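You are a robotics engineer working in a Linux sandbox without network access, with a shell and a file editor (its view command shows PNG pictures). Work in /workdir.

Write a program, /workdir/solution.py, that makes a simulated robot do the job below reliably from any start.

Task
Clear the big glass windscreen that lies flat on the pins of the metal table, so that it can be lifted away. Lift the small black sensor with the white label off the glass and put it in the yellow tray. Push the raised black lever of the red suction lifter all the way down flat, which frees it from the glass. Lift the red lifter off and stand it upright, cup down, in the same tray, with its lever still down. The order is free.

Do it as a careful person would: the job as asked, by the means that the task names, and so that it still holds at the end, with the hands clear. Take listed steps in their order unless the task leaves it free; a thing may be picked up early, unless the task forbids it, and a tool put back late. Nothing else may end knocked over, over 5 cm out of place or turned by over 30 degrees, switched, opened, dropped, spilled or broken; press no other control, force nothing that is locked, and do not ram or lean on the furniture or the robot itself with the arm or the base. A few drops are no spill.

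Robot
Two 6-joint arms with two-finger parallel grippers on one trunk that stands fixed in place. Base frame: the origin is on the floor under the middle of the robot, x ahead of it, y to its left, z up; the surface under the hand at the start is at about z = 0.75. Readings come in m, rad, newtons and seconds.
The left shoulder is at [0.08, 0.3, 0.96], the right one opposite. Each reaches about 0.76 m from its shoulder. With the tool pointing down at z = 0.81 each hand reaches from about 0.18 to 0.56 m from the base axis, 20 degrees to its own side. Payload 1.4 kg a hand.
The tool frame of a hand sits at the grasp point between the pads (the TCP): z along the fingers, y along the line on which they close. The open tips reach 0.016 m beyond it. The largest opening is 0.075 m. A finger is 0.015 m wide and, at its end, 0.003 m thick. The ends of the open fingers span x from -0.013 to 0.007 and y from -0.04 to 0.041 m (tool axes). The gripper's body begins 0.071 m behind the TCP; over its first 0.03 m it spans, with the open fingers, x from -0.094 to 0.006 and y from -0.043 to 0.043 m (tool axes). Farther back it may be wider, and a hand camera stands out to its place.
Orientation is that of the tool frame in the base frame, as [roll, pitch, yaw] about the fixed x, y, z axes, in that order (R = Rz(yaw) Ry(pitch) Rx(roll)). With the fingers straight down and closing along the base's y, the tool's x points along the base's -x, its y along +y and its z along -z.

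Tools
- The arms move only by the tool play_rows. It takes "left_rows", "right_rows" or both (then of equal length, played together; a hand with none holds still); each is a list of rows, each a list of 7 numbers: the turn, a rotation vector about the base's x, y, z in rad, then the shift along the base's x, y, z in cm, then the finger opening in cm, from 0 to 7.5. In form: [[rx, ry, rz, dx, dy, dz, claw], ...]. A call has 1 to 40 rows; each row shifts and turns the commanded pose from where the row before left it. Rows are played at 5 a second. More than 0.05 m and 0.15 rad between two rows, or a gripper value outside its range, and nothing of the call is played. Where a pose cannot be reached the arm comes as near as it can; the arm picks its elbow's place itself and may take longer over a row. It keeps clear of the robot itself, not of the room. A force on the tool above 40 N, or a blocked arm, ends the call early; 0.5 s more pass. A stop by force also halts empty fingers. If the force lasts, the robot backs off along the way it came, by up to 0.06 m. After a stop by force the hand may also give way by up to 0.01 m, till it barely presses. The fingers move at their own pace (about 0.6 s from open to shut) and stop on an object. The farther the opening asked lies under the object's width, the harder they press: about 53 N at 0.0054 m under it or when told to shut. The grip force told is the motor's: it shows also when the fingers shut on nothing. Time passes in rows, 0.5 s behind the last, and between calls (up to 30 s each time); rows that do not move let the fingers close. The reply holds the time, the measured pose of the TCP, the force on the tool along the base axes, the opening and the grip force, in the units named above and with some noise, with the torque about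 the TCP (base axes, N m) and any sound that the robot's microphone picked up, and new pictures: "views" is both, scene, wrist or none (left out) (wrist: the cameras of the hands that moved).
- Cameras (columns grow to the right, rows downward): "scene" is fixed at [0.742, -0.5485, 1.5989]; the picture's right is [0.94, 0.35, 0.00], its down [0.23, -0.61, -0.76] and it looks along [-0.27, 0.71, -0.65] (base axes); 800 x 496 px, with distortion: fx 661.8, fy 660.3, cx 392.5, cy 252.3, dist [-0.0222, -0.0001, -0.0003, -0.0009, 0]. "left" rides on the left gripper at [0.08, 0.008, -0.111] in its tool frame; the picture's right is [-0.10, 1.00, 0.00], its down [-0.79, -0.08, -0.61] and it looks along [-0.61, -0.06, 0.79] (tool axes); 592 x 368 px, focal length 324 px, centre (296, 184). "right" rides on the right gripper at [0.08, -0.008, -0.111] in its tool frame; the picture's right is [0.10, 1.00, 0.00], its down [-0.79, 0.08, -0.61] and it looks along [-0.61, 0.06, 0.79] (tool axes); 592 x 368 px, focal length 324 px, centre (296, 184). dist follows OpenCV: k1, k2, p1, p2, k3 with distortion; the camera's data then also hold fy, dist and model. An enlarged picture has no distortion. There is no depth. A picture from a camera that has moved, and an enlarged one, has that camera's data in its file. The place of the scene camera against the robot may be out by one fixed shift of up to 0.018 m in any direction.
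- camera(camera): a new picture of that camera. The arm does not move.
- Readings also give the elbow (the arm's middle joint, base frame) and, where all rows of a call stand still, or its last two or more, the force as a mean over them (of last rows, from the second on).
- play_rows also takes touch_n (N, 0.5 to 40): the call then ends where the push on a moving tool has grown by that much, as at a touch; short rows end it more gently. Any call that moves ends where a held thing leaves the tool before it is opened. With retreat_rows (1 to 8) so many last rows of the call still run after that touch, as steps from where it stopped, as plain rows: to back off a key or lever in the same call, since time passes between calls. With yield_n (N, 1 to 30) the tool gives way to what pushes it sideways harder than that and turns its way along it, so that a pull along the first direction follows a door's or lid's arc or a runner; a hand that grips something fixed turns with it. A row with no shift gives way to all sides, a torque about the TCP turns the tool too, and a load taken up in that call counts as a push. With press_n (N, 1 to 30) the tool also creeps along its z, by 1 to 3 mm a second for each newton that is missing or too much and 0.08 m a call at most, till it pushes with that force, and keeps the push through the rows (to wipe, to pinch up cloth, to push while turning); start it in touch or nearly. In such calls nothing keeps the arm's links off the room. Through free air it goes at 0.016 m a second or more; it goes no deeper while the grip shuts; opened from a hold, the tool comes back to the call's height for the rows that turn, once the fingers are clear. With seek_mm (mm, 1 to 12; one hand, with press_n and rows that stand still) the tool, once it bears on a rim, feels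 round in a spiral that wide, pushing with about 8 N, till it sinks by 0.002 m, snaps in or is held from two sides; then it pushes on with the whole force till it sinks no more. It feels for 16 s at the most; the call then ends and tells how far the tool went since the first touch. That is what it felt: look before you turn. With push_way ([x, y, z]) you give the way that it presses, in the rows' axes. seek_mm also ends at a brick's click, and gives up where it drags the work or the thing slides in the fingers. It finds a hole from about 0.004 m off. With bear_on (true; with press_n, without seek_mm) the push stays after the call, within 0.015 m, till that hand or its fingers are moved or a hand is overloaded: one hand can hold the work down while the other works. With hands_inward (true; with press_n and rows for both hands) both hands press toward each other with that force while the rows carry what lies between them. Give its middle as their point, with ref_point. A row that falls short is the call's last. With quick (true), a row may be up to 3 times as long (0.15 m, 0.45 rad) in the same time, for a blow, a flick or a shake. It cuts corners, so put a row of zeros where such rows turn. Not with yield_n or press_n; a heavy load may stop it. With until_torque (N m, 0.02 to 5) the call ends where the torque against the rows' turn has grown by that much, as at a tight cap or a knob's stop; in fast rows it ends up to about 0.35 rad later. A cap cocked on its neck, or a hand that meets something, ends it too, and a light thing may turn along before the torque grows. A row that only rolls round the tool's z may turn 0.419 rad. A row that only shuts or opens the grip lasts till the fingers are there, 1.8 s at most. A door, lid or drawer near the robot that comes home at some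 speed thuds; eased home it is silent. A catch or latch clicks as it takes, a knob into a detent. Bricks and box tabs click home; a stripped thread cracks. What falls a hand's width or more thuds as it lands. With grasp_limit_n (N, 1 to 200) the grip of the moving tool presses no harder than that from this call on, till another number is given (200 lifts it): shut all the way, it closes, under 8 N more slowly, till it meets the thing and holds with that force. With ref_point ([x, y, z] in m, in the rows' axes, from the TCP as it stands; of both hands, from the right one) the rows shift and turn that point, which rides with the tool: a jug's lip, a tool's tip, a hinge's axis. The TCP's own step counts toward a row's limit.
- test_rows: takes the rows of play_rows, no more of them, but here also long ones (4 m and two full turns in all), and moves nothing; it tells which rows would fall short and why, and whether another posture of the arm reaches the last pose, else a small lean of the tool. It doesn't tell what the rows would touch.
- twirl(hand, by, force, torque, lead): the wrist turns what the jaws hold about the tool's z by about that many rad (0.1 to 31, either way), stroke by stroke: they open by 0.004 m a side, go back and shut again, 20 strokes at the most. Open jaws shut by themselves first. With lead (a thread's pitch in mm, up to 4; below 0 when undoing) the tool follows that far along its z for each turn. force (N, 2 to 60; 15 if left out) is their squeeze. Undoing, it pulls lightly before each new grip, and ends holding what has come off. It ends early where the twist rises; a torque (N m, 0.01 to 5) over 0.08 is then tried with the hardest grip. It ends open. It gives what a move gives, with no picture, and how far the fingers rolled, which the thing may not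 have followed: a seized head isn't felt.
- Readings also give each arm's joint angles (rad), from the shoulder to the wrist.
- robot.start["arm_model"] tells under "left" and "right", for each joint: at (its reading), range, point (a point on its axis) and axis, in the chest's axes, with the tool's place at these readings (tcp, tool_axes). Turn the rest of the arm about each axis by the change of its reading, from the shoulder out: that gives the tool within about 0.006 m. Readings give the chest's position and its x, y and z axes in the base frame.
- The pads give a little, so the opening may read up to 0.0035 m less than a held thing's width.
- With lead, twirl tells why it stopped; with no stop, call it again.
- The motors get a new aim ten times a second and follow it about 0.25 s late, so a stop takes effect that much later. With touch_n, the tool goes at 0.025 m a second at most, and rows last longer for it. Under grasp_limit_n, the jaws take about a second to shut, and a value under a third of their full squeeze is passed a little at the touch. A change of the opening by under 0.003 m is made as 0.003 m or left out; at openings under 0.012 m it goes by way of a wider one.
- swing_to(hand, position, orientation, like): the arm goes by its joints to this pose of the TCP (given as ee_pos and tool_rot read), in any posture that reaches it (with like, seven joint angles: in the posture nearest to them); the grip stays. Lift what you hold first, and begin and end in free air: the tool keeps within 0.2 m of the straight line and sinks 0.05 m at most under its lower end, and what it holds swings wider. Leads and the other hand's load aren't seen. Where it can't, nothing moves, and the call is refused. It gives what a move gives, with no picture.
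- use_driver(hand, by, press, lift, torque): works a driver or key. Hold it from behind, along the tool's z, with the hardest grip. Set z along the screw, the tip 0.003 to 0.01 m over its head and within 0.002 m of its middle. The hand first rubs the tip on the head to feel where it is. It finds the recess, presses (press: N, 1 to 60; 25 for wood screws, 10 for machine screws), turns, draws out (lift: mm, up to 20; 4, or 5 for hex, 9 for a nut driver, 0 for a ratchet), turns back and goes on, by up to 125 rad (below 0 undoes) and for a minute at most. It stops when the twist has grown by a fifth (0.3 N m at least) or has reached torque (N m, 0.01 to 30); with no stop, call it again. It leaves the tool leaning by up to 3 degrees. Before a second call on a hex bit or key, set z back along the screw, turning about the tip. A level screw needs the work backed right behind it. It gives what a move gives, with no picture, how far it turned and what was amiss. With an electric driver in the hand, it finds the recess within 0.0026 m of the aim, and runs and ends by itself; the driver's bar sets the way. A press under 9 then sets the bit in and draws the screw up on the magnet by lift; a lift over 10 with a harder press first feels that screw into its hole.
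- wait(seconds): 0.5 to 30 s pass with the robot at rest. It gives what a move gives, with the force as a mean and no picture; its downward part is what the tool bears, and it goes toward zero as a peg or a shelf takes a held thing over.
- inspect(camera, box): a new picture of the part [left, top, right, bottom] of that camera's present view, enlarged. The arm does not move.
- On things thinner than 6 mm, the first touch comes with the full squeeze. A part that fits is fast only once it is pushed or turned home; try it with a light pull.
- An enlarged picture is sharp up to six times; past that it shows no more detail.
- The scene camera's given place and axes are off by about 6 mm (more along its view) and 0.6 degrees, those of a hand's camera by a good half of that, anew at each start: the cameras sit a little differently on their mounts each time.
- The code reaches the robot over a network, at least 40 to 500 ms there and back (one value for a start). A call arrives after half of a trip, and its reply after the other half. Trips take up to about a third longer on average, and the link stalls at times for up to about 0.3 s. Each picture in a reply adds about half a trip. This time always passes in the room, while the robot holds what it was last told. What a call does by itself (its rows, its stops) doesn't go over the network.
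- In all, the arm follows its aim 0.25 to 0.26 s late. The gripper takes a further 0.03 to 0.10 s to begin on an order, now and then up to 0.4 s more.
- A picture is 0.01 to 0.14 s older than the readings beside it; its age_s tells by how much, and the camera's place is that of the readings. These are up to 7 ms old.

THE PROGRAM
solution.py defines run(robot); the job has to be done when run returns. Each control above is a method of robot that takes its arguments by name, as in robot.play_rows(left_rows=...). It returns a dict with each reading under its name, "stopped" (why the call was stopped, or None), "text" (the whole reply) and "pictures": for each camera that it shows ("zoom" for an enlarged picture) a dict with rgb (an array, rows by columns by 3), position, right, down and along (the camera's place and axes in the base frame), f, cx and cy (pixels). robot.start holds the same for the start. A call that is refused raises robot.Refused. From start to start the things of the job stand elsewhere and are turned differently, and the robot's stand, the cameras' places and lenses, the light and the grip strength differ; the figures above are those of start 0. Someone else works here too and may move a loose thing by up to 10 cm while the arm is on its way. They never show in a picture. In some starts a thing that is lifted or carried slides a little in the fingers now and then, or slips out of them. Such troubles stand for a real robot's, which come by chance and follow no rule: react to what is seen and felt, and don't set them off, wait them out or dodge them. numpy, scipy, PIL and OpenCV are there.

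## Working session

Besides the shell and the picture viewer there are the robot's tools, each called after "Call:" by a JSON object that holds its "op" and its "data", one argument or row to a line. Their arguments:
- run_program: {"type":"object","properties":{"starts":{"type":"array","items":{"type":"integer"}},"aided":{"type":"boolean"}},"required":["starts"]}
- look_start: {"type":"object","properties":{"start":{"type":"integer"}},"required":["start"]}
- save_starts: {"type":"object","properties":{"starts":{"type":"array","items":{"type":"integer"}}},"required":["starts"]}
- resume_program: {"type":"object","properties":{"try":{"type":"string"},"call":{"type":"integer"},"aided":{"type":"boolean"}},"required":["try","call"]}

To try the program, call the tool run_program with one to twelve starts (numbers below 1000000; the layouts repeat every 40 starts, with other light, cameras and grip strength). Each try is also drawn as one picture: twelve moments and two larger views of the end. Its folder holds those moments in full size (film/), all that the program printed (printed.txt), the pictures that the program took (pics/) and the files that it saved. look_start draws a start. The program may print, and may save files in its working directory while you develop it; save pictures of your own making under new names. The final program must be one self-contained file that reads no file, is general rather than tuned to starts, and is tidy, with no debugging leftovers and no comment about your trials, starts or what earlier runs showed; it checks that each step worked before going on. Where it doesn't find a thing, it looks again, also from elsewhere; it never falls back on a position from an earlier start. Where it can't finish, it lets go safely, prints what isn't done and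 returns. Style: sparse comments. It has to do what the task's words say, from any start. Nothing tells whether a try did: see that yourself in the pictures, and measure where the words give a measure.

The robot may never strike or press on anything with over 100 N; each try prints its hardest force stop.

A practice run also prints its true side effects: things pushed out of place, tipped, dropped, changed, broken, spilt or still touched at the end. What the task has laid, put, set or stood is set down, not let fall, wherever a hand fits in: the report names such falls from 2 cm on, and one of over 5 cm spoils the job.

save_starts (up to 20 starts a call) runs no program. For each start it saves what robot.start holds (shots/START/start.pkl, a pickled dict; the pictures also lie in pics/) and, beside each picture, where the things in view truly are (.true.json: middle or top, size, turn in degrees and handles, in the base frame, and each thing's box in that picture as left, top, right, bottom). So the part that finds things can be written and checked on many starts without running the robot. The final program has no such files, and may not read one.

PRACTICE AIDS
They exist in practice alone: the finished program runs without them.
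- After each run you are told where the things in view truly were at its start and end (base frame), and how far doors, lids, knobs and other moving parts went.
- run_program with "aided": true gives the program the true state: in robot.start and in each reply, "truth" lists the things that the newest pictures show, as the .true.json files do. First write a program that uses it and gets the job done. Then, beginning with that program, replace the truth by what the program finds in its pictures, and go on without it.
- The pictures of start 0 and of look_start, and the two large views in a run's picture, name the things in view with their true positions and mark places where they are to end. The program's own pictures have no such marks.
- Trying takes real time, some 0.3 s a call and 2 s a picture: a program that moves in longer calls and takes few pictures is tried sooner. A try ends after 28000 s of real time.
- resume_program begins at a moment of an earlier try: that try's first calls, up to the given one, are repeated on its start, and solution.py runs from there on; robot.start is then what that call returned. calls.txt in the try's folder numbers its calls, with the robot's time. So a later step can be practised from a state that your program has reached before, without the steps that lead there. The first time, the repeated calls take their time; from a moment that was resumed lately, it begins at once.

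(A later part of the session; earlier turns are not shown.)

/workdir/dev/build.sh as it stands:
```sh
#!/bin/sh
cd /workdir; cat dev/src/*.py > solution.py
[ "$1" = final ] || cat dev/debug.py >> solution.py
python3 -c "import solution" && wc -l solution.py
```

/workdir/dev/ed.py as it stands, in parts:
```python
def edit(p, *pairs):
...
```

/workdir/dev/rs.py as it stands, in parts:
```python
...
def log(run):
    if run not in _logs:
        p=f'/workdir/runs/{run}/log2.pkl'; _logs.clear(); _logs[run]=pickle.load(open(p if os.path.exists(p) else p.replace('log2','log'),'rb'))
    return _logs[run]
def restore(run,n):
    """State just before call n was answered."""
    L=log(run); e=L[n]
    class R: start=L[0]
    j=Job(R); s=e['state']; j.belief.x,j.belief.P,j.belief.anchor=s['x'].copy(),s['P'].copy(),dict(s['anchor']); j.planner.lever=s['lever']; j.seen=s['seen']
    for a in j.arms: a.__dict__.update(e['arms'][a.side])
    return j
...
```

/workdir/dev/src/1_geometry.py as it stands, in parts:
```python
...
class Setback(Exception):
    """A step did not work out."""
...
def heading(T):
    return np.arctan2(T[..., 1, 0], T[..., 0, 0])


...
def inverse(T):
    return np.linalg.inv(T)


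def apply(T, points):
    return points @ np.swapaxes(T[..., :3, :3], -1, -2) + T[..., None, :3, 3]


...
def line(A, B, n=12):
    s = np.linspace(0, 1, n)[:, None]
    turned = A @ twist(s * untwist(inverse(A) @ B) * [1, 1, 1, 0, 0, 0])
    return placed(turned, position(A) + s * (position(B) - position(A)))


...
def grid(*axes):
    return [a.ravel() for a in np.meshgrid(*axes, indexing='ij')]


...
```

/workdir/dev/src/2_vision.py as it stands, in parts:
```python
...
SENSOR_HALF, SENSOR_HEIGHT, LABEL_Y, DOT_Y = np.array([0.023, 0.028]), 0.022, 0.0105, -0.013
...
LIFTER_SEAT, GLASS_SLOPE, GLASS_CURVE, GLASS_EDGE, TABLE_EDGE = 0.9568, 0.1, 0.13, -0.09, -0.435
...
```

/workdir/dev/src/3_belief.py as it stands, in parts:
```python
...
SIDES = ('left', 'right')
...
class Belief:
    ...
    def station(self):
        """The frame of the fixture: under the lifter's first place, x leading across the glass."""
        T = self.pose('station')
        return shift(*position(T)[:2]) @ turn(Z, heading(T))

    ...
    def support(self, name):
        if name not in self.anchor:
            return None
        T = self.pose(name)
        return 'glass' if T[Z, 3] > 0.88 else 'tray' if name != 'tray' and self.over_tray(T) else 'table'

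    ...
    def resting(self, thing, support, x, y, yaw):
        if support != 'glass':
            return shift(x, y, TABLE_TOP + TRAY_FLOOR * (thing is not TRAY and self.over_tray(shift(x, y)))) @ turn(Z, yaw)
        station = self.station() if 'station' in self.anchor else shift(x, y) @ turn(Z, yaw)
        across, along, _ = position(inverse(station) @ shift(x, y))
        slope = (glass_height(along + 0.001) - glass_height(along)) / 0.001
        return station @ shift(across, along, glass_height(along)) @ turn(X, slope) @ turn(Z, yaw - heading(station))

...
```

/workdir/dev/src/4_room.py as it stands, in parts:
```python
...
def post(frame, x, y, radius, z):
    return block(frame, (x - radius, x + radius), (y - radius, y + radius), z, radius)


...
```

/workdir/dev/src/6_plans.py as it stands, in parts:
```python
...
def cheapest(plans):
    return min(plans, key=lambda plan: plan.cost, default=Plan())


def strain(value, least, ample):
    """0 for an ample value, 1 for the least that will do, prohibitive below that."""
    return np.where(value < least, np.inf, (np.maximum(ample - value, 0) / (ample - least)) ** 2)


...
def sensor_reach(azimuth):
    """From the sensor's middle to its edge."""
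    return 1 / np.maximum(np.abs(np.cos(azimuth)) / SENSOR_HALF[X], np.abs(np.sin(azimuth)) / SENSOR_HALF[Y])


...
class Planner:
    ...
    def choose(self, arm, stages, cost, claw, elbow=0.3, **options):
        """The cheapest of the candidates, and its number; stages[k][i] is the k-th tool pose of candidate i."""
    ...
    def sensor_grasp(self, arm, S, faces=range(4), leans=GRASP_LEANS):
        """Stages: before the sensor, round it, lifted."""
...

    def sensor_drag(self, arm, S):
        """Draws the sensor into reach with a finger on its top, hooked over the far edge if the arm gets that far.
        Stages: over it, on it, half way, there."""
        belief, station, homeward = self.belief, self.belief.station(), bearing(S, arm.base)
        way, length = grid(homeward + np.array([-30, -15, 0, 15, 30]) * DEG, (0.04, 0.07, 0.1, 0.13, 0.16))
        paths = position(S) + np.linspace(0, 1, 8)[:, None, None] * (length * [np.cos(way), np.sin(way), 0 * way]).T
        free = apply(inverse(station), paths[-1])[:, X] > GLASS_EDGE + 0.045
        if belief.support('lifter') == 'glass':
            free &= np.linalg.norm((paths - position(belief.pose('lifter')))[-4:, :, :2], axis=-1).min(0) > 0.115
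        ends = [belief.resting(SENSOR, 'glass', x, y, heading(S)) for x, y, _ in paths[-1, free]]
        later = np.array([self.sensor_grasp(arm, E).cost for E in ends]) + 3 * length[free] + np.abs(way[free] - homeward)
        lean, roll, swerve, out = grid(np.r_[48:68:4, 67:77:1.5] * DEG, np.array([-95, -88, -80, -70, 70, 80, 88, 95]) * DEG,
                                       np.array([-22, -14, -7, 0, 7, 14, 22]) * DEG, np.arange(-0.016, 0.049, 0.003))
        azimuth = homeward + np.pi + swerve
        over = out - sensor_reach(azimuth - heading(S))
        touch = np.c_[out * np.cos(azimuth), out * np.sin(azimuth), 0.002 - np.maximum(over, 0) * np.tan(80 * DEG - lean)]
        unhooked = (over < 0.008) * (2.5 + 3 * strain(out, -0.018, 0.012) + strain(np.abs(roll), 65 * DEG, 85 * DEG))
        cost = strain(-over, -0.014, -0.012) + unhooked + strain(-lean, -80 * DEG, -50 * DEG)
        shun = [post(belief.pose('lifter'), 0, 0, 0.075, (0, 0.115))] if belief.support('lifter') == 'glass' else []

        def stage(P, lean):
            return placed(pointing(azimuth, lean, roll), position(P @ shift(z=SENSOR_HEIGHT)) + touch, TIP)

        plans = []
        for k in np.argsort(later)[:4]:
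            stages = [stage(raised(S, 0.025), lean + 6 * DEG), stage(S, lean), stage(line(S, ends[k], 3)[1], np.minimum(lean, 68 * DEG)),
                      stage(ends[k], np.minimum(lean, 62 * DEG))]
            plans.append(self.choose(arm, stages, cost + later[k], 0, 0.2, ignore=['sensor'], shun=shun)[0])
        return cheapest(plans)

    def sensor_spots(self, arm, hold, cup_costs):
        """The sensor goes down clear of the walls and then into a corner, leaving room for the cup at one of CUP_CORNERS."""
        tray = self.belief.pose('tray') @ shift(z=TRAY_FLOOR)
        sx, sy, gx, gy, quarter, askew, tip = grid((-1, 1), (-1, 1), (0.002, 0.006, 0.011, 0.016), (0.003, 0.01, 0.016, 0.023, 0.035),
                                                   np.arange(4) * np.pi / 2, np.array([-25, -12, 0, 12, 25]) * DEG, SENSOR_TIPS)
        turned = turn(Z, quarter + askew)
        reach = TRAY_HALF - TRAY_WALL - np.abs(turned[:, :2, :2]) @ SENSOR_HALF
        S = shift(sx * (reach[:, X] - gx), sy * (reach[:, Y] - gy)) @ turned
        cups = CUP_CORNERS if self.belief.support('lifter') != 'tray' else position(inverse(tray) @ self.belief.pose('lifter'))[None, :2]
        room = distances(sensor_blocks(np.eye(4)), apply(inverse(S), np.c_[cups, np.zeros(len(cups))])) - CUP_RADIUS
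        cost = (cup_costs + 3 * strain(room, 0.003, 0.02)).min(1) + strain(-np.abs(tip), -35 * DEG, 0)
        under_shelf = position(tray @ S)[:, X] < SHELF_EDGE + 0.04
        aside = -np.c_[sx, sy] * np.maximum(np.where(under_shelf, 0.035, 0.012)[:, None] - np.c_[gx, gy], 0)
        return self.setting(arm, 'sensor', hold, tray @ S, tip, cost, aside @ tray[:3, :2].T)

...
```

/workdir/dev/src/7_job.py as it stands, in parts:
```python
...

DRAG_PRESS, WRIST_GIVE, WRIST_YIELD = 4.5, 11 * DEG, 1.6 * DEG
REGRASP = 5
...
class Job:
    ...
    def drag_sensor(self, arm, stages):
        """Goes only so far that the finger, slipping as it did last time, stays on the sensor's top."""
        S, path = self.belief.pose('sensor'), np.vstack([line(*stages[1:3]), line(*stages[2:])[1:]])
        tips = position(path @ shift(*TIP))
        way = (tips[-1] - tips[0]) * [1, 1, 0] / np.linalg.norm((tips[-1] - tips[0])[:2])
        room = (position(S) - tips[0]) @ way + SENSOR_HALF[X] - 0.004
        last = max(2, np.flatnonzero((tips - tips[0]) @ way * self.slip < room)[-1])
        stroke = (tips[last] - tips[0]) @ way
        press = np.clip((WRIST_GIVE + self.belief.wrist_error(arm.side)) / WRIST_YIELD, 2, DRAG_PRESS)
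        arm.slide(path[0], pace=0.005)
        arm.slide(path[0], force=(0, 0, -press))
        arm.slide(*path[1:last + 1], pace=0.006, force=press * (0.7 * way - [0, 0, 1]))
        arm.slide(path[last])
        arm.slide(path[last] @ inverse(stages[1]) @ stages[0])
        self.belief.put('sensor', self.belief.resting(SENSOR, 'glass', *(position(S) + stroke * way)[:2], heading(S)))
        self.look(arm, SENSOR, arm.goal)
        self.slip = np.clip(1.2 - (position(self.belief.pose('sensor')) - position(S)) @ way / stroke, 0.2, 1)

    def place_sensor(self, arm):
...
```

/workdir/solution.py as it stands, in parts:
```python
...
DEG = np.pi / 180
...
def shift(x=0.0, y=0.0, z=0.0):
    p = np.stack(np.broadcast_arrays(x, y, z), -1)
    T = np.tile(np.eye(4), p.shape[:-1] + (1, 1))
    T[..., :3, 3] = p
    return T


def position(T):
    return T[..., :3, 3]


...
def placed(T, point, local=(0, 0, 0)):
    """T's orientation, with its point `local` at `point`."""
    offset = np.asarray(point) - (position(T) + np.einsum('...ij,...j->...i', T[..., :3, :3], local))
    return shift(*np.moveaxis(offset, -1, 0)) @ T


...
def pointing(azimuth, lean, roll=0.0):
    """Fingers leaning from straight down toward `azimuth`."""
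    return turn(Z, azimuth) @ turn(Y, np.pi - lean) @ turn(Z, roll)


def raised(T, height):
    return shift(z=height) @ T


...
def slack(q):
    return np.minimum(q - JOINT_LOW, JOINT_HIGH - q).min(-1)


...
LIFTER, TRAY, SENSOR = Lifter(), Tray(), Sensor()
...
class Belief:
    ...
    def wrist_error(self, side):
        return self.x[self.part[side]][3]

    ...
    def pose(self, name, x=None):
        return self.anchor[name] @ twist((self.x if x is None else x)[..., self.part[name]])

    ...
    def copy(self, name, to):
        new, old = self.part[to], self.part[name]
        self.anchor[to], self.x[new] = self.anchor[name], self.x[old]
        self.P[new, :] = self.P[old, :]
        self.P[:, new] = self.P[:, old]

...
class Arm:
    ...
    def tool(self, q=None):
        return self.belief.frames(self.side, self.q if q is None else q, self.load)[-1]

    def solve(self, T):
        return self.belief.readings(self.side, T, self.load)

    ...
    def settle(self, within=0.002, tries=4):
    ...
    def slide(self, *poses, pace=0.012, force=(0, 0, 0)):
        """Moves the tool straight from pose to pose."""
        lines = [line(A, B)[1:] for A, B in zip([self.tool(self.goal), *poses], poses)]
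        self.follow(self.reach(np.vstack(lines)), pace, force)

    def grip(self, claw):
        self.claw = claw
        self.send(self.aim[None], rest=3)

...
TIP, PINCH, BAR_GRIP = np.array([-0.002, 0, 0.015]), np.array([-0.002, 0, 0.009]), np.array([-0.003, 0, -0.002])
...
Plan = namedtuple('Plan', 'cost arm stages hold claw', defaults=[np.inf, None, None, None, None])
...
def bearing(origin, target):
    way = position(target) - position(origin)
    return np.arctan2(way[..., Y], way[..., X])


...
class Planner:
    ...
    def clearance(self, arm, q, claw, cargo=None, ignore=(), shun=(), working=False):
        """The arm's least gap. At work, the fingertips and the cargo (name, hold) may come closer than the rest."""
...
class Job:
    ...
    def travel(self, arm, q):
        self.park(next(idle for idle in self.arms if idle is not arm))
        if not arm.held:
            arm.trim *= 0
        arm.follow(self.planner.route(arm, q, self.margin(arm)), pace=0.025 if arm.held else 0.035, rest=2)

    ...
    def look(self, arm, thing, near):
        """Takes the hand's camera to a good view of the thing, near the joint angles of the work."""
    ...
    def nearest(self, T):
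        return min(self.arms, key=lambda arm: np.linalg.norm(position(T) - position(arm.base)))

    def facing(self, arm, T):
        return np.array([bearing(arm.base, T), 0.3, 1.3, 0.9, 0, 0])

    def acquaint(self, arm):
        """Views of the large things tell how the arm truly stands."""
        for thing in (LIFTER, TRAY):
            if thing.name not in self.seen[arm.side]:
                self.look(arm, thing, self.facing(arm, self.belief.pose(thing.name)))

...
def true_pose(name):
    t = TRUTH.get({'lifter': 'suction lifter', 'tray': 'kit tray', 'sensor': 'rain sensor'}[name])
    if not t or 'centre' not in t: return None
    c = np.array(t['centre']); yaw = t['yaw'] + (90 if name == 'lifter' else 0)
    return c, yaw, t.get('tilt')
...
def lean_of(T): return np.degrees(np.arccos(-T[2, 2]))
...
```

Call:
{"op": "run_program", "data": {
  "starts": [13,16,39],
  "aided": true
}}

```text
start 13: the program ran to its end; ended at 1852 s after 879 calls; force stops 0; side effects: sensor was dragged, not carried; picture: runs/032_start13/film.png
truly, at the start (base frame, m): rain sensor middle [0.737, 0.063, 0.979], turned -111.0 degrees; kit tray top [0.403, 0.262, 0.754], turned -7.0 degrees; red lifter lever middle [0.604, 0.206, 1.014], turned to 51.9 degrees (shut 0.0, open 52.0); suction lifter middle [0.62, 0.206, 1.005], turned -90.0 degrees; kit tray middle [0.403, 0.262, 0.767], turned -7.0 degrees; far stop roller middle [0.494, -0.46, 0.901], turned to 0.0 degrees (shut 0.0, open 360.0); near stop roller middle [0.494, -0.09, 0.901], turned to 0.0 degrees (shut 0.0, open 360.0)
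truly, at the end (base frame, m): rain sensor middle [0.634, 0.119, 0.975], turned -113.0 degrees; red lifter lever middle [0.424, 0.248, 0.791], turned to -0.0 degrees (shut 0.0, open 52.0); suction lifter middle [0.435, 0.273, 0.802], turned -25.0 degrees; near stop roller middle [0.494, -0.09, 0.901], turned to 0.0 degrees (shut 0.0, open 360.0); kit tray middle [0.405, 0.264, 0.767], turned -6.0 degrees; glass feeler middle [0.74, 0.52, 0.88], slid to 0.0108 (shut 0.0, open 0.025)
truly, parts that move: red lifter lever turns from 0 (shut) to 52 (open) degrees: 51.9 at the start, -0 to 51.9 on the way, -0 at the end; far stop roller turns from 0 (shut) to 360 (open) degrees: 0 at the start, 0 to 0 on the way, 0 at the end; near stop roller turns from 0 (shut) to 360 (open) degrees: 0 at the start, 0 to 0 on the way, 0 at the end; glass feeler slides from 0 (shut) to 25 (open) mm: 10.8 at the start, 10.8 to 10.8 on the way, 10.8 at the end
anded pose is now the measured one).
D 0.689414425436544 wrist -7.194678443663507
88 62   0/ -7 o-1 z5 |   0/ -8 o-1 z3
88 66  -1/ -9 o-0 z5 |   0/ -9 o0 z3
88 70  -1/ -9 o-1 z5 |   0/ -9 o-1 z3
88 73  -1/ -9 o-2 z5 |  -0/-10 o-2 z3
Setback: the left arm was stopped (stopped in row 5 (left hand): the arm was blocked (hand on something outside); the commanded pose is now the measured one).
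D 0.6824519396997857 wrist -7.507303483613087
88 62   0/ -7 o-1 z6 |   0/ -9 o1 z5
88 66   0/ -8 o1 z6 |   0/-12 o2 z5
88 70  -1/ -9 o1 z7 |   0/ -9 o0 z5
88 73   0/ -9 o1 z7 |  -1/-11 o1 z5
88 76  -1/ -9 o-0 z6 | -10/-11 back  10 o-1 z6
-88 62  -1/ -8 o1 z7 |  -1/ -8 o-2 z5
-88 66  -1/-10 o0 z7 |   0/ -9 o-0 z5
-88 70   0/ -7 o-2 z7 |   0/ -9 o-1 z4
Setback: the left arm was stopped (stopped in row 5 (left hand): the arm was blocked (hand on something outside); the commanded pose is now the measured one).
D 0.6704345232757634 wrist -7.428371262698711
88 62  -2/ -9 o-1 z5 |   0/-10 o0 z4
88 66  -3/ -9 o1 z5 |  -0/ -9 o0 z4
88 70  -2/ -8 o-1 z4 |   0/-10 o0 z4
88 73  -3/ -9 o-0 z6 |   0/ -8 o-0 z4
88 76  -3/ -9 o-0 z5 |  -9/ -9 back  10 o-1 z3
-88 62  -1/ -7 o-1 z7 |   0/ -9 o-0 z6
-88 66  -2/ -8 o-0 z8 |  -1/-10 o-1 z5
-88 70  -1/ -8 o-2 z8 |   0/ -7 o1 z5
Setback: the left arm was stopped (stopped in row 5 (left hand): the arm was blocked (hand on something outside); the commanded pose is now the measured one).
D 0.6470460957304357 wrist -6.594930786750234
88 62  -3/ -9 o1 z4 |  -1/-10 o-0 z5
88 66  -1/ -9 o-0 z5 |  -1/ -9 o0 z3
88 70  -2/ -9 o0 z5 |   0/ -9 o-1 z4
88 73  -1/ -9 o-0 z5 |   0/ -8 o-0 z5
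88 76  -2/ -9 o-0 z4 | -10/-10 back  11 o-0 z3
-88 62  -2/ -9 o0 z8 |   0/ -8 o-2 z6
-88 66  -3/ -8 o-1 z7 |   0/-10 o-0 z6
-88 70  -4/-11 o0 z7 |   0/ -9 o-1 z5
-88 73  -2/ -8 o-2 z7 |  -1/ -9 o-2 z5
-88 76  -3/ -8 o-3 z6 | -10/-10 back   6 o1 z4
65 62  -3/-10 o1 z7 |   0/-11 o-1 z5
65 66  -3/-10 o0 z6 |  -1/-10 o1 z8
65 70  -2/ -8 o-1 z8 |   0/ -9 o1 z7
65 73  -2/ -7 o-2 z9 |   0/-11 o-0 z6
65 76  -1/ -8 o-3 z8 |   0/ -9 o1 z7
Traceback (most recent call last):
  File "solution.py", line 1720, in run
    job = NOW['job'] = Job(Spy(robot)); job.run()
                                        ~~~~~~~^^
  File "solution.py", line 1626, in run
    self.step(name)
    ~~~~~~~~~^^^^^^
  File "solution.py", line 1589, in step
    self.fetch_sensor()
    ~~~~~~~~~~~~~~~~~^^
  File "solution.py", line 1761, in fetch_test
    raise Quit
<run_path>.Quit

calls 879 time 1851.6 cpu 38

start 16: the program ran to its end; ended at 1226 s after 531 calls; force stops 0; side effects: sensor was dragged, not carried; picture: runs/032_start16/film.png
truly, at the start (base frame, m): rain sensor middle [0.726, -0.014, 0.981], turned 70.0 degrees; kit tray top [0.411, 0.037, 0.754], turned -2.0 degrees; red lifter lever middle [0.654, 0.156, 1.014], turned to 51.9 degrees (shut 0.0, open 52.0); suction lifter middle [0.67, 0.156, 1.005], turned -90.0 degrees; near stop roller middle [0.544, -0.14, 0.901], turned to 0.0 degrees (shut 0.0, open 360.0); far stop roller middle [0.544, -0.51, 0.901], turned to 0.0 degrees (shut 0.0, open 360.0); kit tray middle [0.411, 0.037, 0.767], turned -2.0 degrees; glass feeler middle [0.79, 0.47, 0.88], slid to 0.0108 (shut 0.0, open 0.025)
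truly, at the end (base frame, m): rain sensor middle [0.722, 0.056, 0.976], turned 72.0 degrees; kit tray top [0.412, 0.036, 0.754], turned -2.0 degrees; red lifter lever middle [0.412, 0.023, 0.791], turned to -0.0 degrees (shut 0.0, open 52.0); suction lifter middle [0.439, 0.026, 0.802], turned -83.0 degrees; near stop roller middle [0.544, -0.14, 0.901], turned to 0.0 degrees (shut 0.0, open 360.0); far stop roller middle [0.544, -0.51, 0.901], turned to 0.0 degrees (shut 0.0, open 360.0); kit tray middle [0.412, 0.036, 0.767], turned -2.0 degrees; black-edged windscreen middle [1.027, -0.244, 0.937], turned 180.0 degrees; glass feeler middle [0.79, 0.47, 0.88], slid to 0.0108 (shut 0.0, open 0.025)
truly, parts that move: red lifter lever turns from 0 (shut) to 52 (open) degrees: 51.9 at the start, -0 to 51.9 on the way, -0 at the end; near stop roller turns from 0 (shut) to 360 (open) degrees: 0 at the start, 0 to 0 on the way, 0 at the end; far stop roller turns from 0 (shut) to 360 (open) degrees: 0 at the start, 0 to 0 on the way, 0 at the end; glass feeler slides from 0 (shut) to 25 (open) mm: 10.8 at the start, 10.8 to 10.8 on the way, 10.8 at the end
D 0.7248116996848215 wrist -1.4903593958997459
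88 62  -8/ -8 back   9 o-5 z8 | -10/-10 back  13 o-6 z6
88 66  -9/-10 back   7 o2 z8 |  -9/-10 back  11 o0 z6
88 70  -8/-10 back   7 o0 z7 | -10/-10 back  11 o0 z5
88 73  -8/ -9 back   8 o0 z7 |  -9/ -8 back   9 o-1 z5
88 76 
-88 62  -4/ -6 o-10 z7 | -10/-10 back  12 o-5 z5
-88 66  -8/ -9 back   9 o-0 z8 |  -9/ -8 back  10 o1 z6
-88 70  -8/ -8 back   7 o-0 z7 |  -9/ -9 back  11 o-1 z3
-88 73  -8/ -8 back   7 o-2 z5 |  -9/-10 back   9 o-0 z4
-88 76  -9/ -9 back   9 o-1 z7 |  -8/ -9 back   9 o-1 z5
65 62 
65 66  -6/ -7 back   7 o-8 z9 |  -7/ -8 back   9 o-9 z8
65 70  -8/ -8 back   7 o-2 z7 |  -6/ -7 back   9 o-7 z6
Setback: the right arm was stopped (stopped in row 5 (right hand): the arm was blocked (hand on something outside); the commanded pose is now the measured one).
D 0.7398513364183374 wrist -1.9157849471943746
88 62 
88 66 -10/-10 back   4 o-2 z7 | -11/-12 back  11 o0 z5
88 70 -10/-11 back   4 o0 z7 | -10/-11 back  10 o2 z5
88 73  -9/-10 back   3 o-0 z5 | -10/-10 back  10 o-2 z3
88 76  -8/ -9 back   7 o-0 z5 | -10/-10 back  11 o-0 z4
-88 62  -9/-10 back   8 o1 z8 | -11/-10 back  11 o1 z5
-88 66  -9/-10 back   4 o-1 z8 | -11/-11 back  12 o0 z5
-88 70  -7/ -9 back   4 o0 z7 |  -9/-10 back  11 o-1 z6
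-88 73  -7/ -7 back   4 o-1 z8 |  -9/ -9 back  10 o-2 z5
-88 76  -9/ -9 back   7 o-0 z7 |  -9/-10 back  10 o0 z6
65 62  -9/ -9 back   4 o-9 z8 |  -9/ -9 back  12 o-1 z5
65 66  -9/ -9 back   4 o0 z9 | -13/-12 back  13 o1 z7
65 70 -10/-11 back   5 o0 z8 |   0/-12 o2 z6
65 73  -3/ -8 o1 z8 |  -9/-10 back  11 o1 z7
65 76  -8/ -8 back   4 o-1 z9 |  -9/ -9 back  11 o-0 z7
Traceback (most recent call last):
  File "solution.py", line 1720, in run
    job = NOW['job'] = Job(Spy(robot)); job.run()
                                        ~~~~~~~^^
  File "solution.py", line 1626, in run
    self.step(name)
    ~~~~~~~~~^^^^^^
  File "solution.py", line 1589, in step
    self.fetch_sensor()
    ~~~~~~~~~~~~~~~~~^^
  File "solution.py", line 1761, in fetch_test
    raise Quit
<run_path>.Quit

calls 531 time 1225.6 cpu 26

start 39: the program ran to its end; ended at 597 s after 279 calls; force stops 0; side effects: none; picture: runs/032_start39/film.png
truly, at the start (base frame, m): rain sensor middle [0.773, -0.189, 0.985], turned 112.0 degrees; kit tray top [0.339, 0.136, 0.754], turned 99.0 degrees; red lifter lever middle [0.654, 0.056, 1.014], turned to 51.9 degrees (shut 0.0, open 52.0); suction lifter middle [0.67, 0.056, 1.005], turned -90.0 degrees; near stop roller middle [0.544, -0.24, 0.901], turned to 0.0 degrees (shut 0.0, open 360.0); kit tray middle [0.339, 0.136, 0.767], turned 99.0 degrees; glass feeler middle [0.79, 0.37, 0.88], slid to 0.0108 (shut 0.0, open 0.025)
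truly, at the end (base frame, m): rain sensor middle [0.771, -0.188, 0.984], turned 111.0 degrees; kit tray top [0.342, 0.136, 0.754], turned 100.0 degrees; red lifter lever middle [0.319, 0.101, 0.791], turned to -0.0 degrees (shut 0.0, open 52.0); suction lifter middle [0.345, 0.107, 0.802], turned -77.0 degrees; near stop roller middle [0.544, -0.24, 0.901], turned to 0.0 degrees (shut 0.0, open 360.0); black-edged windscreen middle [1.027, -0.344, 0.937], turned -180.0 degrees
truly, parts that move: red lifter lever turns from 0 (shut) to 52 (open) degrees: 51.9 at the start, -0 to 51.9 on the way, -0 at the end; near stop roller turns from 0 (shut) to 360 (open) degrees: 0 at the start, 0 to 0 on the way, 0 at the end; glass feeler slides from 0 (shut) to 25 (open) mm: 10.8 at the start, 10.8 to 10.8 on the way, 10.8 at the end; far stop roller turns from 0 (shut) to 360 (open) degrees: 0 at the start, 0 to 0 on the way, 0 at the end
D 0.7215731494450165 wrist 1.360893938458444
88 62  -1/-11 o1 z7 |  -1/-12 o1 z6
88 66  -1/-11 o3 z6 |  -1/-12 o4 z4
88 70   0/ -8 o1 z5 |   0/-10 o2 z4
88 73   0/ -9 o1 z5 |   0/ -9 o1 z4
88 76   0/ -9 o2 z5 |  -6/ -9 back   7 o2 z5
-88 62  -1/-11 o4 z7 |  -1/-12 o3 z5
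-88 66  -1/-11 o3 z7 |   0/-11 o4 z3
-88 70   0/ -8 o1 z5 |   0/ -9 o3 z3
-88 73   0/ -8 o3 z6 |  -1/-10 o2 z4
-88 76  -1/ -8 o2 z5 |   0/-10 o2 z3
65 62   0/ -7 o1 z8 |  -1/-11 o1 z7
65 66   0/ -9 o5 z9 |  -1/-10 o3 z7
65 70  -1/-11 o4 z8 |   0/-12 o5 z5
65 73  -1/-10 o5 z7 |   0/ -9 o3 z6
65 76 
Traceback (most recent call last):
  File "solution.py", line 1720, in run
    job = NOW['job'] = Job(Spy(robot)); job.run()
                                        ~~~~~~~^^
  File "solution.py", line 1626, in run
    self.step(name)
    ~~~~~~~~~^^^^^^
  File "solution.py", line 1589, in step
    self.fetch_sensor()
    ~~~~~~~~~~~~~~~~~^^
  File "solution.py", line 1761, in fetch_test
    raise Quit
<run_path>.Quit

calls 279 time 596.4 cpu 12
```

```bash
cd /workdir && cat > dev/x3.py <<'E'

class Quit(Exception): pass
def fetch_test(s):
    b = s.belief; arm = s.nearest(b.pose('sensor')); CL = 0.036
    s.acquaint(arm); s.look(arm, SENSOR, s.facing(arm, b.pose('sensor'))); arm.grip(CL)
    az = bearing(arm.base, b.pose('sensor')); u = np.array([np.cos(az), np.sin(az), 0])
    sense = lambda: true_pose('sensor')[0].copy(); home = sense()
    print('D %.3f' % np.linalg.norm((home - position(arm.base))[:2]), 'wrist %.1f' % (b.wrist_error(arm.side) / DEG), 'slope %.1f' % (np.arcsin(-b.pose('sensor')[:3, Z] @ u) / DEG))
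    for roll in (88, -88):
      tip = TIP + [0, -np.sign(roll) * CL / 2, 0]
      top = position(b.pose('sensor') @ shift(z=0.025)) - 0.006 * u
      s.look(arm, SENSOR, arm.solve(placed(pointing(az, 76 * DEG, roll * DEG), top - 0.02 * u + [0, 0, 0.02], tip)))
      offset = position(b.pose('sensor') @ shift(z=0.011)) - sense()
      for lean in (74, 76, 78, 80, 83, 86):
        O = pointing(az, lean * DEG, roll * DEG); out = []
        for N in (2, 3.5):
          try:
            top = sense() + offset + [0, 0, 0.014] - 0.0 * u
            at = lambda d, z: placed(O, top + d * u + [0, 0, z], tip)
            k = 0
            while slack(arm.solve(np.array([at(0, 0.015), at(0, 0)]))).min() < 0.14 and k < 8: top = top - 0.002 * u; k += 1
            if k == 8 or s.planner.clearance(arm, arm.solve(at(0, 0))[None], CL, ignore=['sensor'])[0] < 0.003: continue
            s.travel(arm, arm.solve(at(0, 0.015))); arm.settle(0.003, 1)
            arm.slide(at(0, 0.0), pace=0.005)
            arm.slide(at(0, 0), pace=0.005, force=(0, 0, -N))
            p1, t1, l1 = sense(), position(arm.tool() @ shift(*tip)), lean_of(arm.tool())
            arm.slide(at(-0.01, 0), pace=0.004, force=np.array([0, 0, -N]) - 0.8 * N * u)
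            p2, t2 = sense(), position(arm.tool() @ shift(*tip))
            o = '%3.0f/%3.0f' % (1000 * (p2 - p1) @ u, 1000 * (t2 - t1) @ u)
            if (p2 - p1) @ u < -0.005 and (p2 - home) @ u < -0.005:
                arm.slide(at(0, 0), pace=0.004, force=np.array([0, 0, -N]) + 0.8 * N * u)
            T = arm.tool(arm.goal); arm.slide(T); arm.slide(raised(T, 0.015))
            out.append(o + ' o%.0f z%.0f l%.1f' % (1000 * (t1 - p1 - offset) @ u, 1000 * (t1 - p1 - offset)[2] - 11, l1))
          except Setback as e: out.append('stop')
        print(roll, lean, ' | '.join(out))
    s.undone = dict
Job.fetch_sensor = fetch_test
Job.sensor_plan = lambda s, arms: Plan()
E
dev/build.sh; cat dev/x3.py >> solution.py
```

```text
1726 solution.py
```

Call:
{"op": "run_program", "data": {
  "starts": [13,39,34,0],
  "aided": true
}}

```text
start 13: the program ran to its end; ended at 569 s after 270 calls; force stops 0; side effects: none; picture: runs/033_start13/film.png
truly, at the start (base frame, m): rain sensor middle [0.737, 0.063, 0.979], turned -111.0 degrees; kit tray top [0.403, 0.262, 0.754], turned -7.0 degrees; red lifter lever middle [0.604, 0.206, 1.014], turned to 51.9 degrees (shut 0.0, open 52.0); suction lifter middle [0.62, 0.206, 1.005], turned -90.0 degrees; kit tray middle [0.403, 0.262, 0.767], turned -7.0 degrees; far stop roller middle [0.494, -0.46, 0.901], turned to 0.0 degrees (shut 0.0, open 360.0); near stop roller middle [0.494, -0.09, 0.901], turned to 0.0 degrees (shut 0.0, open 360.0)
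truly, at the end (base frame, m): rain sensor middle [0.735, 0.072, 0.978], turned -110.0 degrees; red lifter lever middle [0.426, 0.248, 0.791], turned to -0.0 degrees (shut 0.0, open 52.0); suction lifter middle [0.433, 0.274, 0.802], turned -16.0 degrees
truly, parts that move: red lifter lever turns from 0 (shut) to 52 (open) degrees: 51.9 at the start, 0 to 51.9 on the way, -0 at the end; far stop roller turns from 0 (shut) to 360 (open) degrees: 0 at the start, 0 to 0 on the way, 0 at the end; near stop roller turns from 0 (shut) to 360 (open) degrees: 0 at the start, 0 to 0 on the way, 0 at the end; glass feeler slides from 0 (shut) to 25 (open) mm: 10.8 at the start, 10.8 to 10.8 on the way, 10.8 at the end
D 0.717 wrist -6.1 slope 1.3
88 74  -7/ -9 o1 z7 l74.6 |  -6/ -8 o-1 z6 l74.2
88 76  -6/ -8 o-1 z6 l76.4 |  -9/-10 o-1 z6 l76.5
88 78  -9/ -9 o-1 z6 l78.8 |  -8/ -9 o0 z7 l78.7
88 80  -7/ -9 o1 z8 l80.7 |  -8/ -9 o-1 z7 l80.9
88 83  -3/ -8 o-1 z10 l84.2 |  -4/-10 o0 z9 l84.0
88 86  -3/ -9 o1 z12 l87.3 | stop
-88 74  -6/ -8 o-0 z6 l74.2 |  -5/ -7 o-1 z6 l74.7
-88 76  -7/ -9 o0 z7 l76.6 |  -6/ -7 o-2 z5 l76.0
-88 78  -9/ -9 o0 z7 l79.1 |  -8/ -9 o-1 z6 l78.5
-88 80  -8/ -8 o-1 z8 l80.7 |  -6/ -8 o-1 z5 l80.4
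-88 83  -6/-10 o-0 z9 l84.4 |  -5/ -9 o-1 z8 l83.9
-88 86  -3/-10 o-1 z10 l87.1 | stop
Done.
calls 270 time 568.4 cpu 10

start 39: the program ran to its end; ended at 526 s after 254 calls; force stops 0; side effects: none; picture: runs/033_start39/film.png
truly, at the start (base frame, m): rain sensor middle [0.773, -0.189, 0.985], turned 112.0 degrees; kit tray top [0.339, 0.136, 0.754], turned 99.0 degrees; red lifter lever middle [0.654, 0.056, 1.014], turned to 51.9 degrees (shut 0.0, open 52.0); suction lifter middle [0.67, 0.056, 1.005], turned -90.0 degrees; near stop roller middle [0.544, -0.24, 0.901], turned to 0.0 degrees (shut 0.0, open 360.0); kit tray middle [0.339, 0.136, 0.767], turned 99.0 degrees; glass feeler middle [0.79, 0.37, 0.88], slid to 0.0108 (shut 0.0, open 0.025)
truly, at the end (base frame, m): rain sensor middle [0.769, -0.186, 0.984], turned 113.0 degrees; kit tray top [0.341, 0.136, 0.754], turned 100.0 degrees; red lifter lever middle [0.319, 0.102, 0.791], turned to -0.0 degrees (shut 0.0, open 52.0); suction lifter middle [0.346, 0.108, 0.802], turned -77.0 degrees
truly, parts that move: red lifter lever turns from 0 (shut) to 52 (open) degrees: 51.9 at the start, -0 to 51.9 on the way, -0 at the end; near stop roller turns from 0 (shut) to 360 (open) degrees: 0 at the start, 0 to 0 on the way, 0 at the end; glass feeler slides from 0 (shut) to 25 (open) mm: 10.8 at the start, 10.8 to 10.8 on the way, 10.8 at the end; far stop roller turns from 0 (shut) to 360 (open) degrees: 0 at the start, 0 to 0 on the way, 0 at the end
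D 0.722 wrist 1.1 slope -0.6
88 74  -8/ -8 o-0 z6 l74.7 |  -9/ -9 o-0 z6 l74.7
88 76  -8/ -9 o1 z7 l76.6 |  -9/ -9 o0 z5 l76.6
88 78  -8/ -9 o-0 z7 l78.2 |  -9/-10 o1 z6 l78.9
88 80  -7/ -8 o-1 z8 l80.6 |  -9/-10 o-0 z9 l81.2
88 83  -3/ -9 o0 z11 l84.2 |  -4/ -9 o-1 z9 l84.0
88 86 
-88 74  -7/ -8 o-0 z5 l74.7 |  -8/ -9 o-0 z4 l74.5
-88 76  -8/ -9 o-0 z6 l76.5 |  -8/ -9 o0 z6 l76.5
-88 78  -9/ -9 o-0 z5 l78.5 |  -9/ -9 o-0 z4 l77.9
-88 80  -8/ -8 o-1 z6 l80.6 |  -9/ -9 o0 z6 l80.2
-88 83  -6/-10 o-0 z9 l84.0 |  -3/-10 o1 z8 l84.3
-88 86 
Done.
calls 254 time 526.0 cpu 11

start 34: the program ran to its end; ended at 652 s after 271 calls; force stops 0; side effects: none; picture: runs/033_start34/film.png
truly, at the start (base frame, m): rain sensor middle [0.774, 0.028, 0.978], turned 74.0 degrees; kit tray top [0.366, 0.103, 0.754], turned -9.0 degrees; red lifter lever middle [0.654, 0.156, 1.014], turned to 51.9 degrees (shut 0.0, open 52.0); suction lifter middle [0.67, 0.156, 1.005], turned -90.0 degrees; near stop roller middle [0.544, -0.14, 0.901], turned to 0.0 degrees (shut 0.0, open 360.0); kit tray middle [0.366, 0.103, 0.767], turned -9.0 degrees; far stop roller middle [0.544, -0.51, 0.901], turned to 0.0 degrees (shut 0.0, open 360.0); glass feeler middle [0.79, 0.47, 0.88], slid to 0.0108 (shut 0.0, open 0.025)
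truly, at the end (base frame, m): rain sensor middle [0.772, 0.053, 0.976], turned 73.0 degrees; red lifter lever middle [0.369, 0.091, 0.791], turned to -0.0 degrees (shut 0.0, open 52.0); suction lifter middle [0.396, 0.091, 0.802], turned -91.0 degrees
truly, parts that move: red lifter lever turns from 0 (shut) to 52 (open) degrees: 51.9 at the start, -0 to 51.9 on the way, -0 at the end; near stop roller turns from 0 (shut) to 360 (open) degrees: 0 at the start, 0 to 0 on the way, 0 at the end; far stop roller turns from 0 (shut) to 360 (open) degrees: 0 at the start, 0 to 0 on the way, 0 at the end; glass feeler slides from 0 (shut) to 25 (open) mm: 10.8 at the start, 10.8 to 10.8 on the way, 10.8 at the end
D 0.764 wrist -1.3 slope 1.1
88 74 
88 76  -9/-10 o-13 z7 l77.3 |  -8/ -9 o-15 z7 l76.4
88 78  -8/ -8 o-8 z7 l79.6 |  -7/ -8 o-11 z6 l77.4
88 80  -8/ -9 o-6 z8 l81.5 |  -9/ -9 o-8 z7 l80.6
88 83  -5/ -8 o-2 z10 l84.7 |  -5/ -8 o0 z8 l84.1
88 86  -4/ -9 o-2 z10 l87.7 |  -3/ -9 o-2 z10 l87.9
-88 74  -5/ -6 o-4 z8 l74.8 |  -8/ -8 o-4 z8 l74.8
-88 76  -6/ -7 o1 z9 l77.8 |  -8/ -8 o-4 z7 l77.1
-88 78  -8/ -8 o-3 z9 l79.4 |  -6/ -7 o-1 z8 l79.3
-88 80  -9/-10 o-1 z9 l82.1 |  -6/ -7 o-2 z7 l80.6
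-88 83  -7/ -9 o-4 z10 l85.0 |  -5/ -7 o-4 z9 l83.5
-88 86  -4/ -8 o0 z15 l88.9 |  -3/ -8 o-2 z11 l87.4
Done.
calls 271 time 650.7 cpu 11

start 0: the program ran to its end; ended at 190 s after 101 calls; force stops 0; side effects: none; picture: runs/033_start0/film.png
truly, at the start (base frame, m): rain sensor middle [0.784, -0.043, 0.98], turned 12.0 degrees; kit tray top [0.369, 0.077, 0.754], turned -63.0 degrees; red lifter lever middle [0.704, 0.106, 1.014], turned to 51.9 degrees (shut 0.0, open 52.0); suction lifter middle [0.72, 0.106, 1.005], turned -90.0 degrees; near stop roller middle [0.594, -0.19, 0.901], turned to 0.0 degrees (shut 0.0, open 360.0); kit tray middle [0.369, 0.077, 0.767], turned -63.0 degrees; far stop roller middle [0.594, -0.56, 0.901], turned to 0.0 degrees (shut 0.0, open 360.0)
truly, at the end (base frame, m): rain sensor middle [0.784, -0.043, 0.98], turned 12.0 degrees; kit tray top [0.371, 0.077, 0.754], turned -63.0 degrees; red lifter lever middle [0.365, 0.045, 0.791], turned to -0.0 degrees (shut 0.0, open 52.0); suction lifter middle [0.391, 0.053, 0.802], turned -72.0 degrees
truly, parts that move: red lifter lever turns from 0 (shut) to 52 (open) degrees: 51.9 at the start, -0 to 51.9 on the way, -0 at the end; near stop roller turns from 0 (shut) to 360 (open) degrees: 0 at the start, 0 to 0 on the way, 0 at the end; far stop roller turns from 0 (shut) to 360 (open) degrees: 0 at the start, 0 to 0 on the way, 0 at the end; glass feeler slides from 0 (shut) to 25 (open) mm: 10.8 at the start, 10.8 to 10.8 on the way, 10.8 at the end
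D 0.768 wrist -4.6 slope -1.2
88 74 
88 76 
88 78 
88 80 
88 83 
88 86 
-88 74 
-88 76 
-88 78 
-88 80 
-88 83 
-88 86 
Done.
calls 101 time 189.6 cpu 9
```

```bash
cd /workdir && OMP_NUM_THREADS=1 python3 - <<'E'
exec(open('dev/rs.py').read())
for run in ('033_start0','031_start0'):
  L=log(run); n=max(e['n'] for e in L[1:] if e['name']=='camera' and e['args']['camera']=='right')+1
  j=restore(run,n); b=j.belief; a=j.arms[1]; S=b.pose('sensor'); print(run,n,position(S),position(a.base),b.x[b.part['right']][:6]/DEG,b.x[b.part['right']][6:9])
  az=bearing(a.base,S)
  for claw in (0.015,0.036):
   for roll in (88,-88):
    for lean in (78,81):
      best=None
      for sw in np.arange(-20,21,4):
       for side in (-0.01,0,0.01):
        u=np.array([np.cos(az),np.sin(az),0]); v=np.array([-u[1],u[0],0]); outs=np.arange(-0.04,0.02,0.001)
        T=placed(np.tile(pointing(az+sw*DEG,lean*DEG,roll*DEG),(len(outs),1,1)),position(S@shift(z=0.026))+outs[:,None]*u+side*v,TIP+[0,-np.sign(roll)*claw/2,0])
        q=a.solve(T); ok=q[:,2]>0.2
        if ok.any() and side==0:
          i=np.flatnonzero(ok)[-1]; c=j.planner.clearance(a,q[i][None],claw,ignore=['sensor'],working=True)[0]
          if best is None or outs[i]>best[0]: best=(outs[i],sw,c,q[i])
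      print(claw,roll,lean,best and ('out %.0f sw %d gap %.0f'%(1000*best[0],best[1],1000*best[2]),best[3]))
E
```

```text
033_start0 99 [ 0.79  -0.044  0.968] [ 0.06 -0.3   0.96] [ 0.195 -0.576  0.285 -4.504  0.372 -0.162] [-0.019 -0.003  0.001]
0.015 88 78 ('out -16 sw -12 gap 7', array([0.324, 1.29 , 0.207, 0.351, 0.19 , 1.581]))
0.015 88 81 ('out -11 sw -16 gap 2', array([0.346, 1.317, 0.204, 0.278, 0.282, 1.586]))
0.015 -88 78 ('out -16 sw 12 gap 6', array([ 0.339,  1.29 ,  0.207,  0.351, -0.208, -1.576]))
0.015 -88 81 ('out -11 sw 12 gap 1', array([ 0.338,  1.312,  0.214,  0.268, -0.21 , -1.566]))
0.036 88 78 ('out -21 sw -16 gap 17', array([0.345, 1.261, 0.223, 0.37 , 0.278, 1.601]))
0.036 88 81 ('out -15 sw -16 gap 12', array([0.346, 1.287, 0.222, 0.289, 0.282, 1.586]))
0.036 -88 78 ('out -21 sw 8 gap 17', array([ 0.36 ,  1.272,  0.204,  0.37 , -0.118, -1.557]))
0.036 -88 81 ('out -15 sw 8 gap 12', array([ 0.359,  1.298,  0.203,  0.292, -0.12 , -1.551]))
031_start0 118 [ 0.795 -0.042  0.968] [ 0.06 -0.3   0.96] [-0.029  0.604  1.498 -6.938  0.051 -0.302] [-0.02  -0.006  0.014]
0.015 88 78 ('out -21 sw -16 gap 7', array([0.352, 1.288, 0.202, 0.364, 0.288, 1.604]))
0.015 88 81 ('out -16 sw -12 gap 2', array([0.332, 1.312, 0.207, 0.276, 0.201, 1.573]))
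0.015 -88 78 ('out -21 sw 12 gap 6', array([ 0.345,  1.284,  0.212,  0.353, -0.199, -1.573]))
0.015 -88 81 ('out -16 sw 12 gap 1', array([ 0.345,  1.313,  0.207,  0.276, -0.202, -1.563]))
0.036 88 78 ('out -25 sw -16 gap 17', array([0.352, 1.267, 0.203, 0.384, 0.287, 1.604]))
0.036 88 81 ('out -19 sw -12 gap 12', array([0.332, 1.295, 0.201, 0.3  , 0.201, 1.573]))
0.036 -88 78 ('out -25 sw 12 gap 16', array([ 0.346,  1.263,  0.213,  0.373, -0.199, -1.573]))
0.036 -88 81 ('out -19 sw 12 gap 11', array([ 0.345,  1.295,  0.2  ,  0.3  , -0.202, -1.563]))
```

```bash
cd /workdir && cp -r dev/src dev/src_v4 && python3 - <<'E'
exec(open('dev/ed.py').read())
edit('6_plans.py',
(("    def sensor_drag(self, arm, S):","    def sensor_spots("),'''    def drag_ends(self, arm, S):
        """Nearer places on the glass as (cost, length of the way, pose), the best first."""
        belief = self.belief
        swerve, length = grid(np.array([-30, -15, 0, 15, 30]) * DEG, (0.04, 0.07, 0.1, 0.13, 0.16))
        way = bearing(S, arm.base) + swerve
        paths = position(S) + np.linspace(0.6, 1, 4)[:, None, None] * (length * [np.cos(way), np.sin(way), 0 * way]).T
        free = apply(inverse(belief.station()), paths[-1])[:, X] > GLASS_EDGE + 0.045
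        if belief.support('lifter') == 'glass':
            free &= np.linalg.norm((paths - position(belief.pose('lifter')))[..., :2], axis=-1).min(0) > 0.115
        ends = []
        for k in np.flatnonzero(free):
            E = belief.resting(SENSOR, 'glass', *paths[-1, k, :2], heading(S))
            ends.append((min(self.sensor_grasp(arm, E).cost, 7) + 3 * length[k] + abs(swerve[k]), length[k], E))
        return sorted(ends, key=lambda end: end[0])

    def sensor_drag(self, arm, S):
        """Draws a far sensor into reach, with a finger hooked over its far edge or else laid flat on its top."""
        outward, ends = bearing(arm.base, S) + np.array([-22, -14, -7, 0, 7, 14, 22]) * DEG, self.drag_ends(arm, S)

        azimuth, lean, roll, over = grid(outward, np.r_[48:68:4, 67:77:1.5] * DEG,
                                         np.array([-95, -88, -80, -70, 70, 80, 88, 95]) * DEG, (0.008, 0.011))
        touch = sensor_reach(azimuth - heading(S)) + over, 0.002 - over * np.tan(80 * DEG - lean)
        leans = lean + 6 * DEG, lean, np.minimum(lean, 68 * DEG), np.minimum(lean, 62 * DEG)
        cost = strain(-lean, -80 * DEG, -50 * DEG) + strain(over, 0.005, 0.011)
        plans = [self.stroke(arm, S, E, 0, azimuth, leans, roll, touch, cost + later) for later, _, E in ends[:4]]

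        azimuth, lean, roll, inside = grid(outward, np.array([76, 78, 80, 82, 84, 86]) * DEG, np.array([-88, 88]) * DEG,
                                           np.arange(0.009, 0.037, 0.002))
        touch = inside - sensor_reach(azimuth - heading(S)), 0.005 + 0 * lean
        leans = lean + 3 * DEG, lean, np.minimum(lean, 82 * DEG), np.minimum(lean, 80 * DEG)
        cost = 3 + 2 * strain(inside, 0.008, 0.03) + strain(-np.abs(lean - 78 * DEG), -9 * DEG, 0)
        for later, _, E in [end for end in ends if end[1] < 0.08][:4]:
            plans += [self.stroke(arm, S, E, claw, azimuth, leans, roll, touch, cost + min(later, ends[0][0] + 1))
                      for claw in (0.026, 0.04)]
        return cheapest(plans)

    def stroke(self, arm, S, E, claw, azimuth, leans, roll, touch, cost):
        """The lower fingertip touches at (out, up) from the middle of the top. Stages: over it, on it, half way, there."""
        offset = np.c_[touch[0] * np.cos(azimuth), touch[0] * np.sin(azimuth), touch[1]]
        tip = TIP - np.outer(np.sign(roll), (0, claw / 2, 0))
        stages = [placed(pointing(azimuth, lean, roll), position(P @ shift(z=SENSOR_HEIGHT)) + offset, tip)
                  for P, lean in zip([raised(S, 0.025), *line(S, E, 3)], leans)]
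        shun = [post(self.belief.pose('lifter'), 0, 0, 0.075, (0, 0.115))] * (self.belief.support('lifter') == 'glass')
        return self.choose(arm, stages, cost, claw, 0.2, ignore=['sensor'], shun=shun)[0]

'''))
edit('7_job.py',
("SENSOR_HALF[X] - 0.004\n","SENSOR_HALF[X] - 0.006\n"),
("        last = max(2, np.flatnonzero((tips - tips[0]) @ way * self.slip < room)[-1])\n",
 "        last = np.flatnonzero((tips - tips[0]) @ way < max(room / self.slip, 0.012))[-1]\n"),
("""        self.slip = np.clip(1.2 - (position(self.belief.pose('sensor')) - position(S)) @ way / stroke, 0.2, 1)
""","""        followed = (position(self.belief.pose('sensor')) - position(S)) @ way / stroke
        self.slip = np.clip(1.2 - followed, 0.2, 1)
        if followed < 0.2:
            raise Setback('the sensor did not follow the finger')
"""),
("DRAG_PRESS, WRIST_GIVE, WRIST_YIELD = 4.5,","DRAG_PRESS, WRIST_GIVE, WRIST_YIELD = 4.0,"))
E
dev/build.sh; cat > /tmp/a.py <<'E'
exec(open('dev/rs.py').read())
def lean(T): return np.degrees(np.arccos(-T[2,2]))
for run,side in (('033_start0','right'),('031_start0','right'),('033_start34','left'),('033_start13','left'),('033_start39','right'),('031_start38','right')):
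  L=log(run); n=[e['n'] for e in L[1:] if e['name']=='camera' and e['args']['camera']==side][-1 if '033' in run or 'start0' in run else 3]+1
  j=restore(run,n); b=j.belief; a=j.arms[SIDES.index(side)]; S=b.pose('sensor'); t=time.time()
  d=j.planner.sensor_drag(a,S)
  if not d.arm: print(run,'none'); continue
  T=d.stages[1]; az=bearing(a.base,S); v=position(T@shift(*TIP))-position(S); q=a.solve(d.stages)
  print(run,'cost %.1f claw %.3f lean %.0f out %.0f len %.0f'%(d.cost,d.claw,lean(T),1000*(v[0]*np.cos(az)+v[1]*np.sin(az)),1000*np.linalg.norm(position(d.stages[1])-position(d.stages[3]))),q[:,2],j.planner.clearance(a,q,d.claw,ignore=['sensor'],working=True),'%.0fs'%(time.time()-t))
E
OMP_NUM_THREADS=1 python3 /tmp/a.py
```

```text
1744 solution.py
033_start0 cost 10.0 claw 0.040 lean 82 out -12 len 39 [0.281 0.272 0.613 0.788] [0.029 0.012 0.013 0.016] 1s
031_start0 cost 11.0 claw 0.040 lean 84 out -13 len 38 [0.226 0.213 0.536 0.727] [0.025 0.009 0.012 0.016] 1s
033_start34 cost 5.3 claw 0.040 lean 78 out 3 len 70 [0.551 0.542 0.909 1.172] [0.044 0.024 0.024 0.024] 1s
033_start13 cost 4.2 claw 0.000 lean 73 out 35 len 159 [0.398 0.241 1.044 1.431] [0.023 0.009 0.017 0.031] 2s
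033_start39 cost 3.2 claw 0.000 lean 70 out 38 len 129 [0.586 0.467 1.064 1.347] [0.025 0.011 0.015 0.009] 3s
031_start38 cost 5.7 claw 0.040 lean 78 out 9 len 40 [0.704 0.696 0.887 1.045] [0.041 0.021 0.021 0.021] 2s
```

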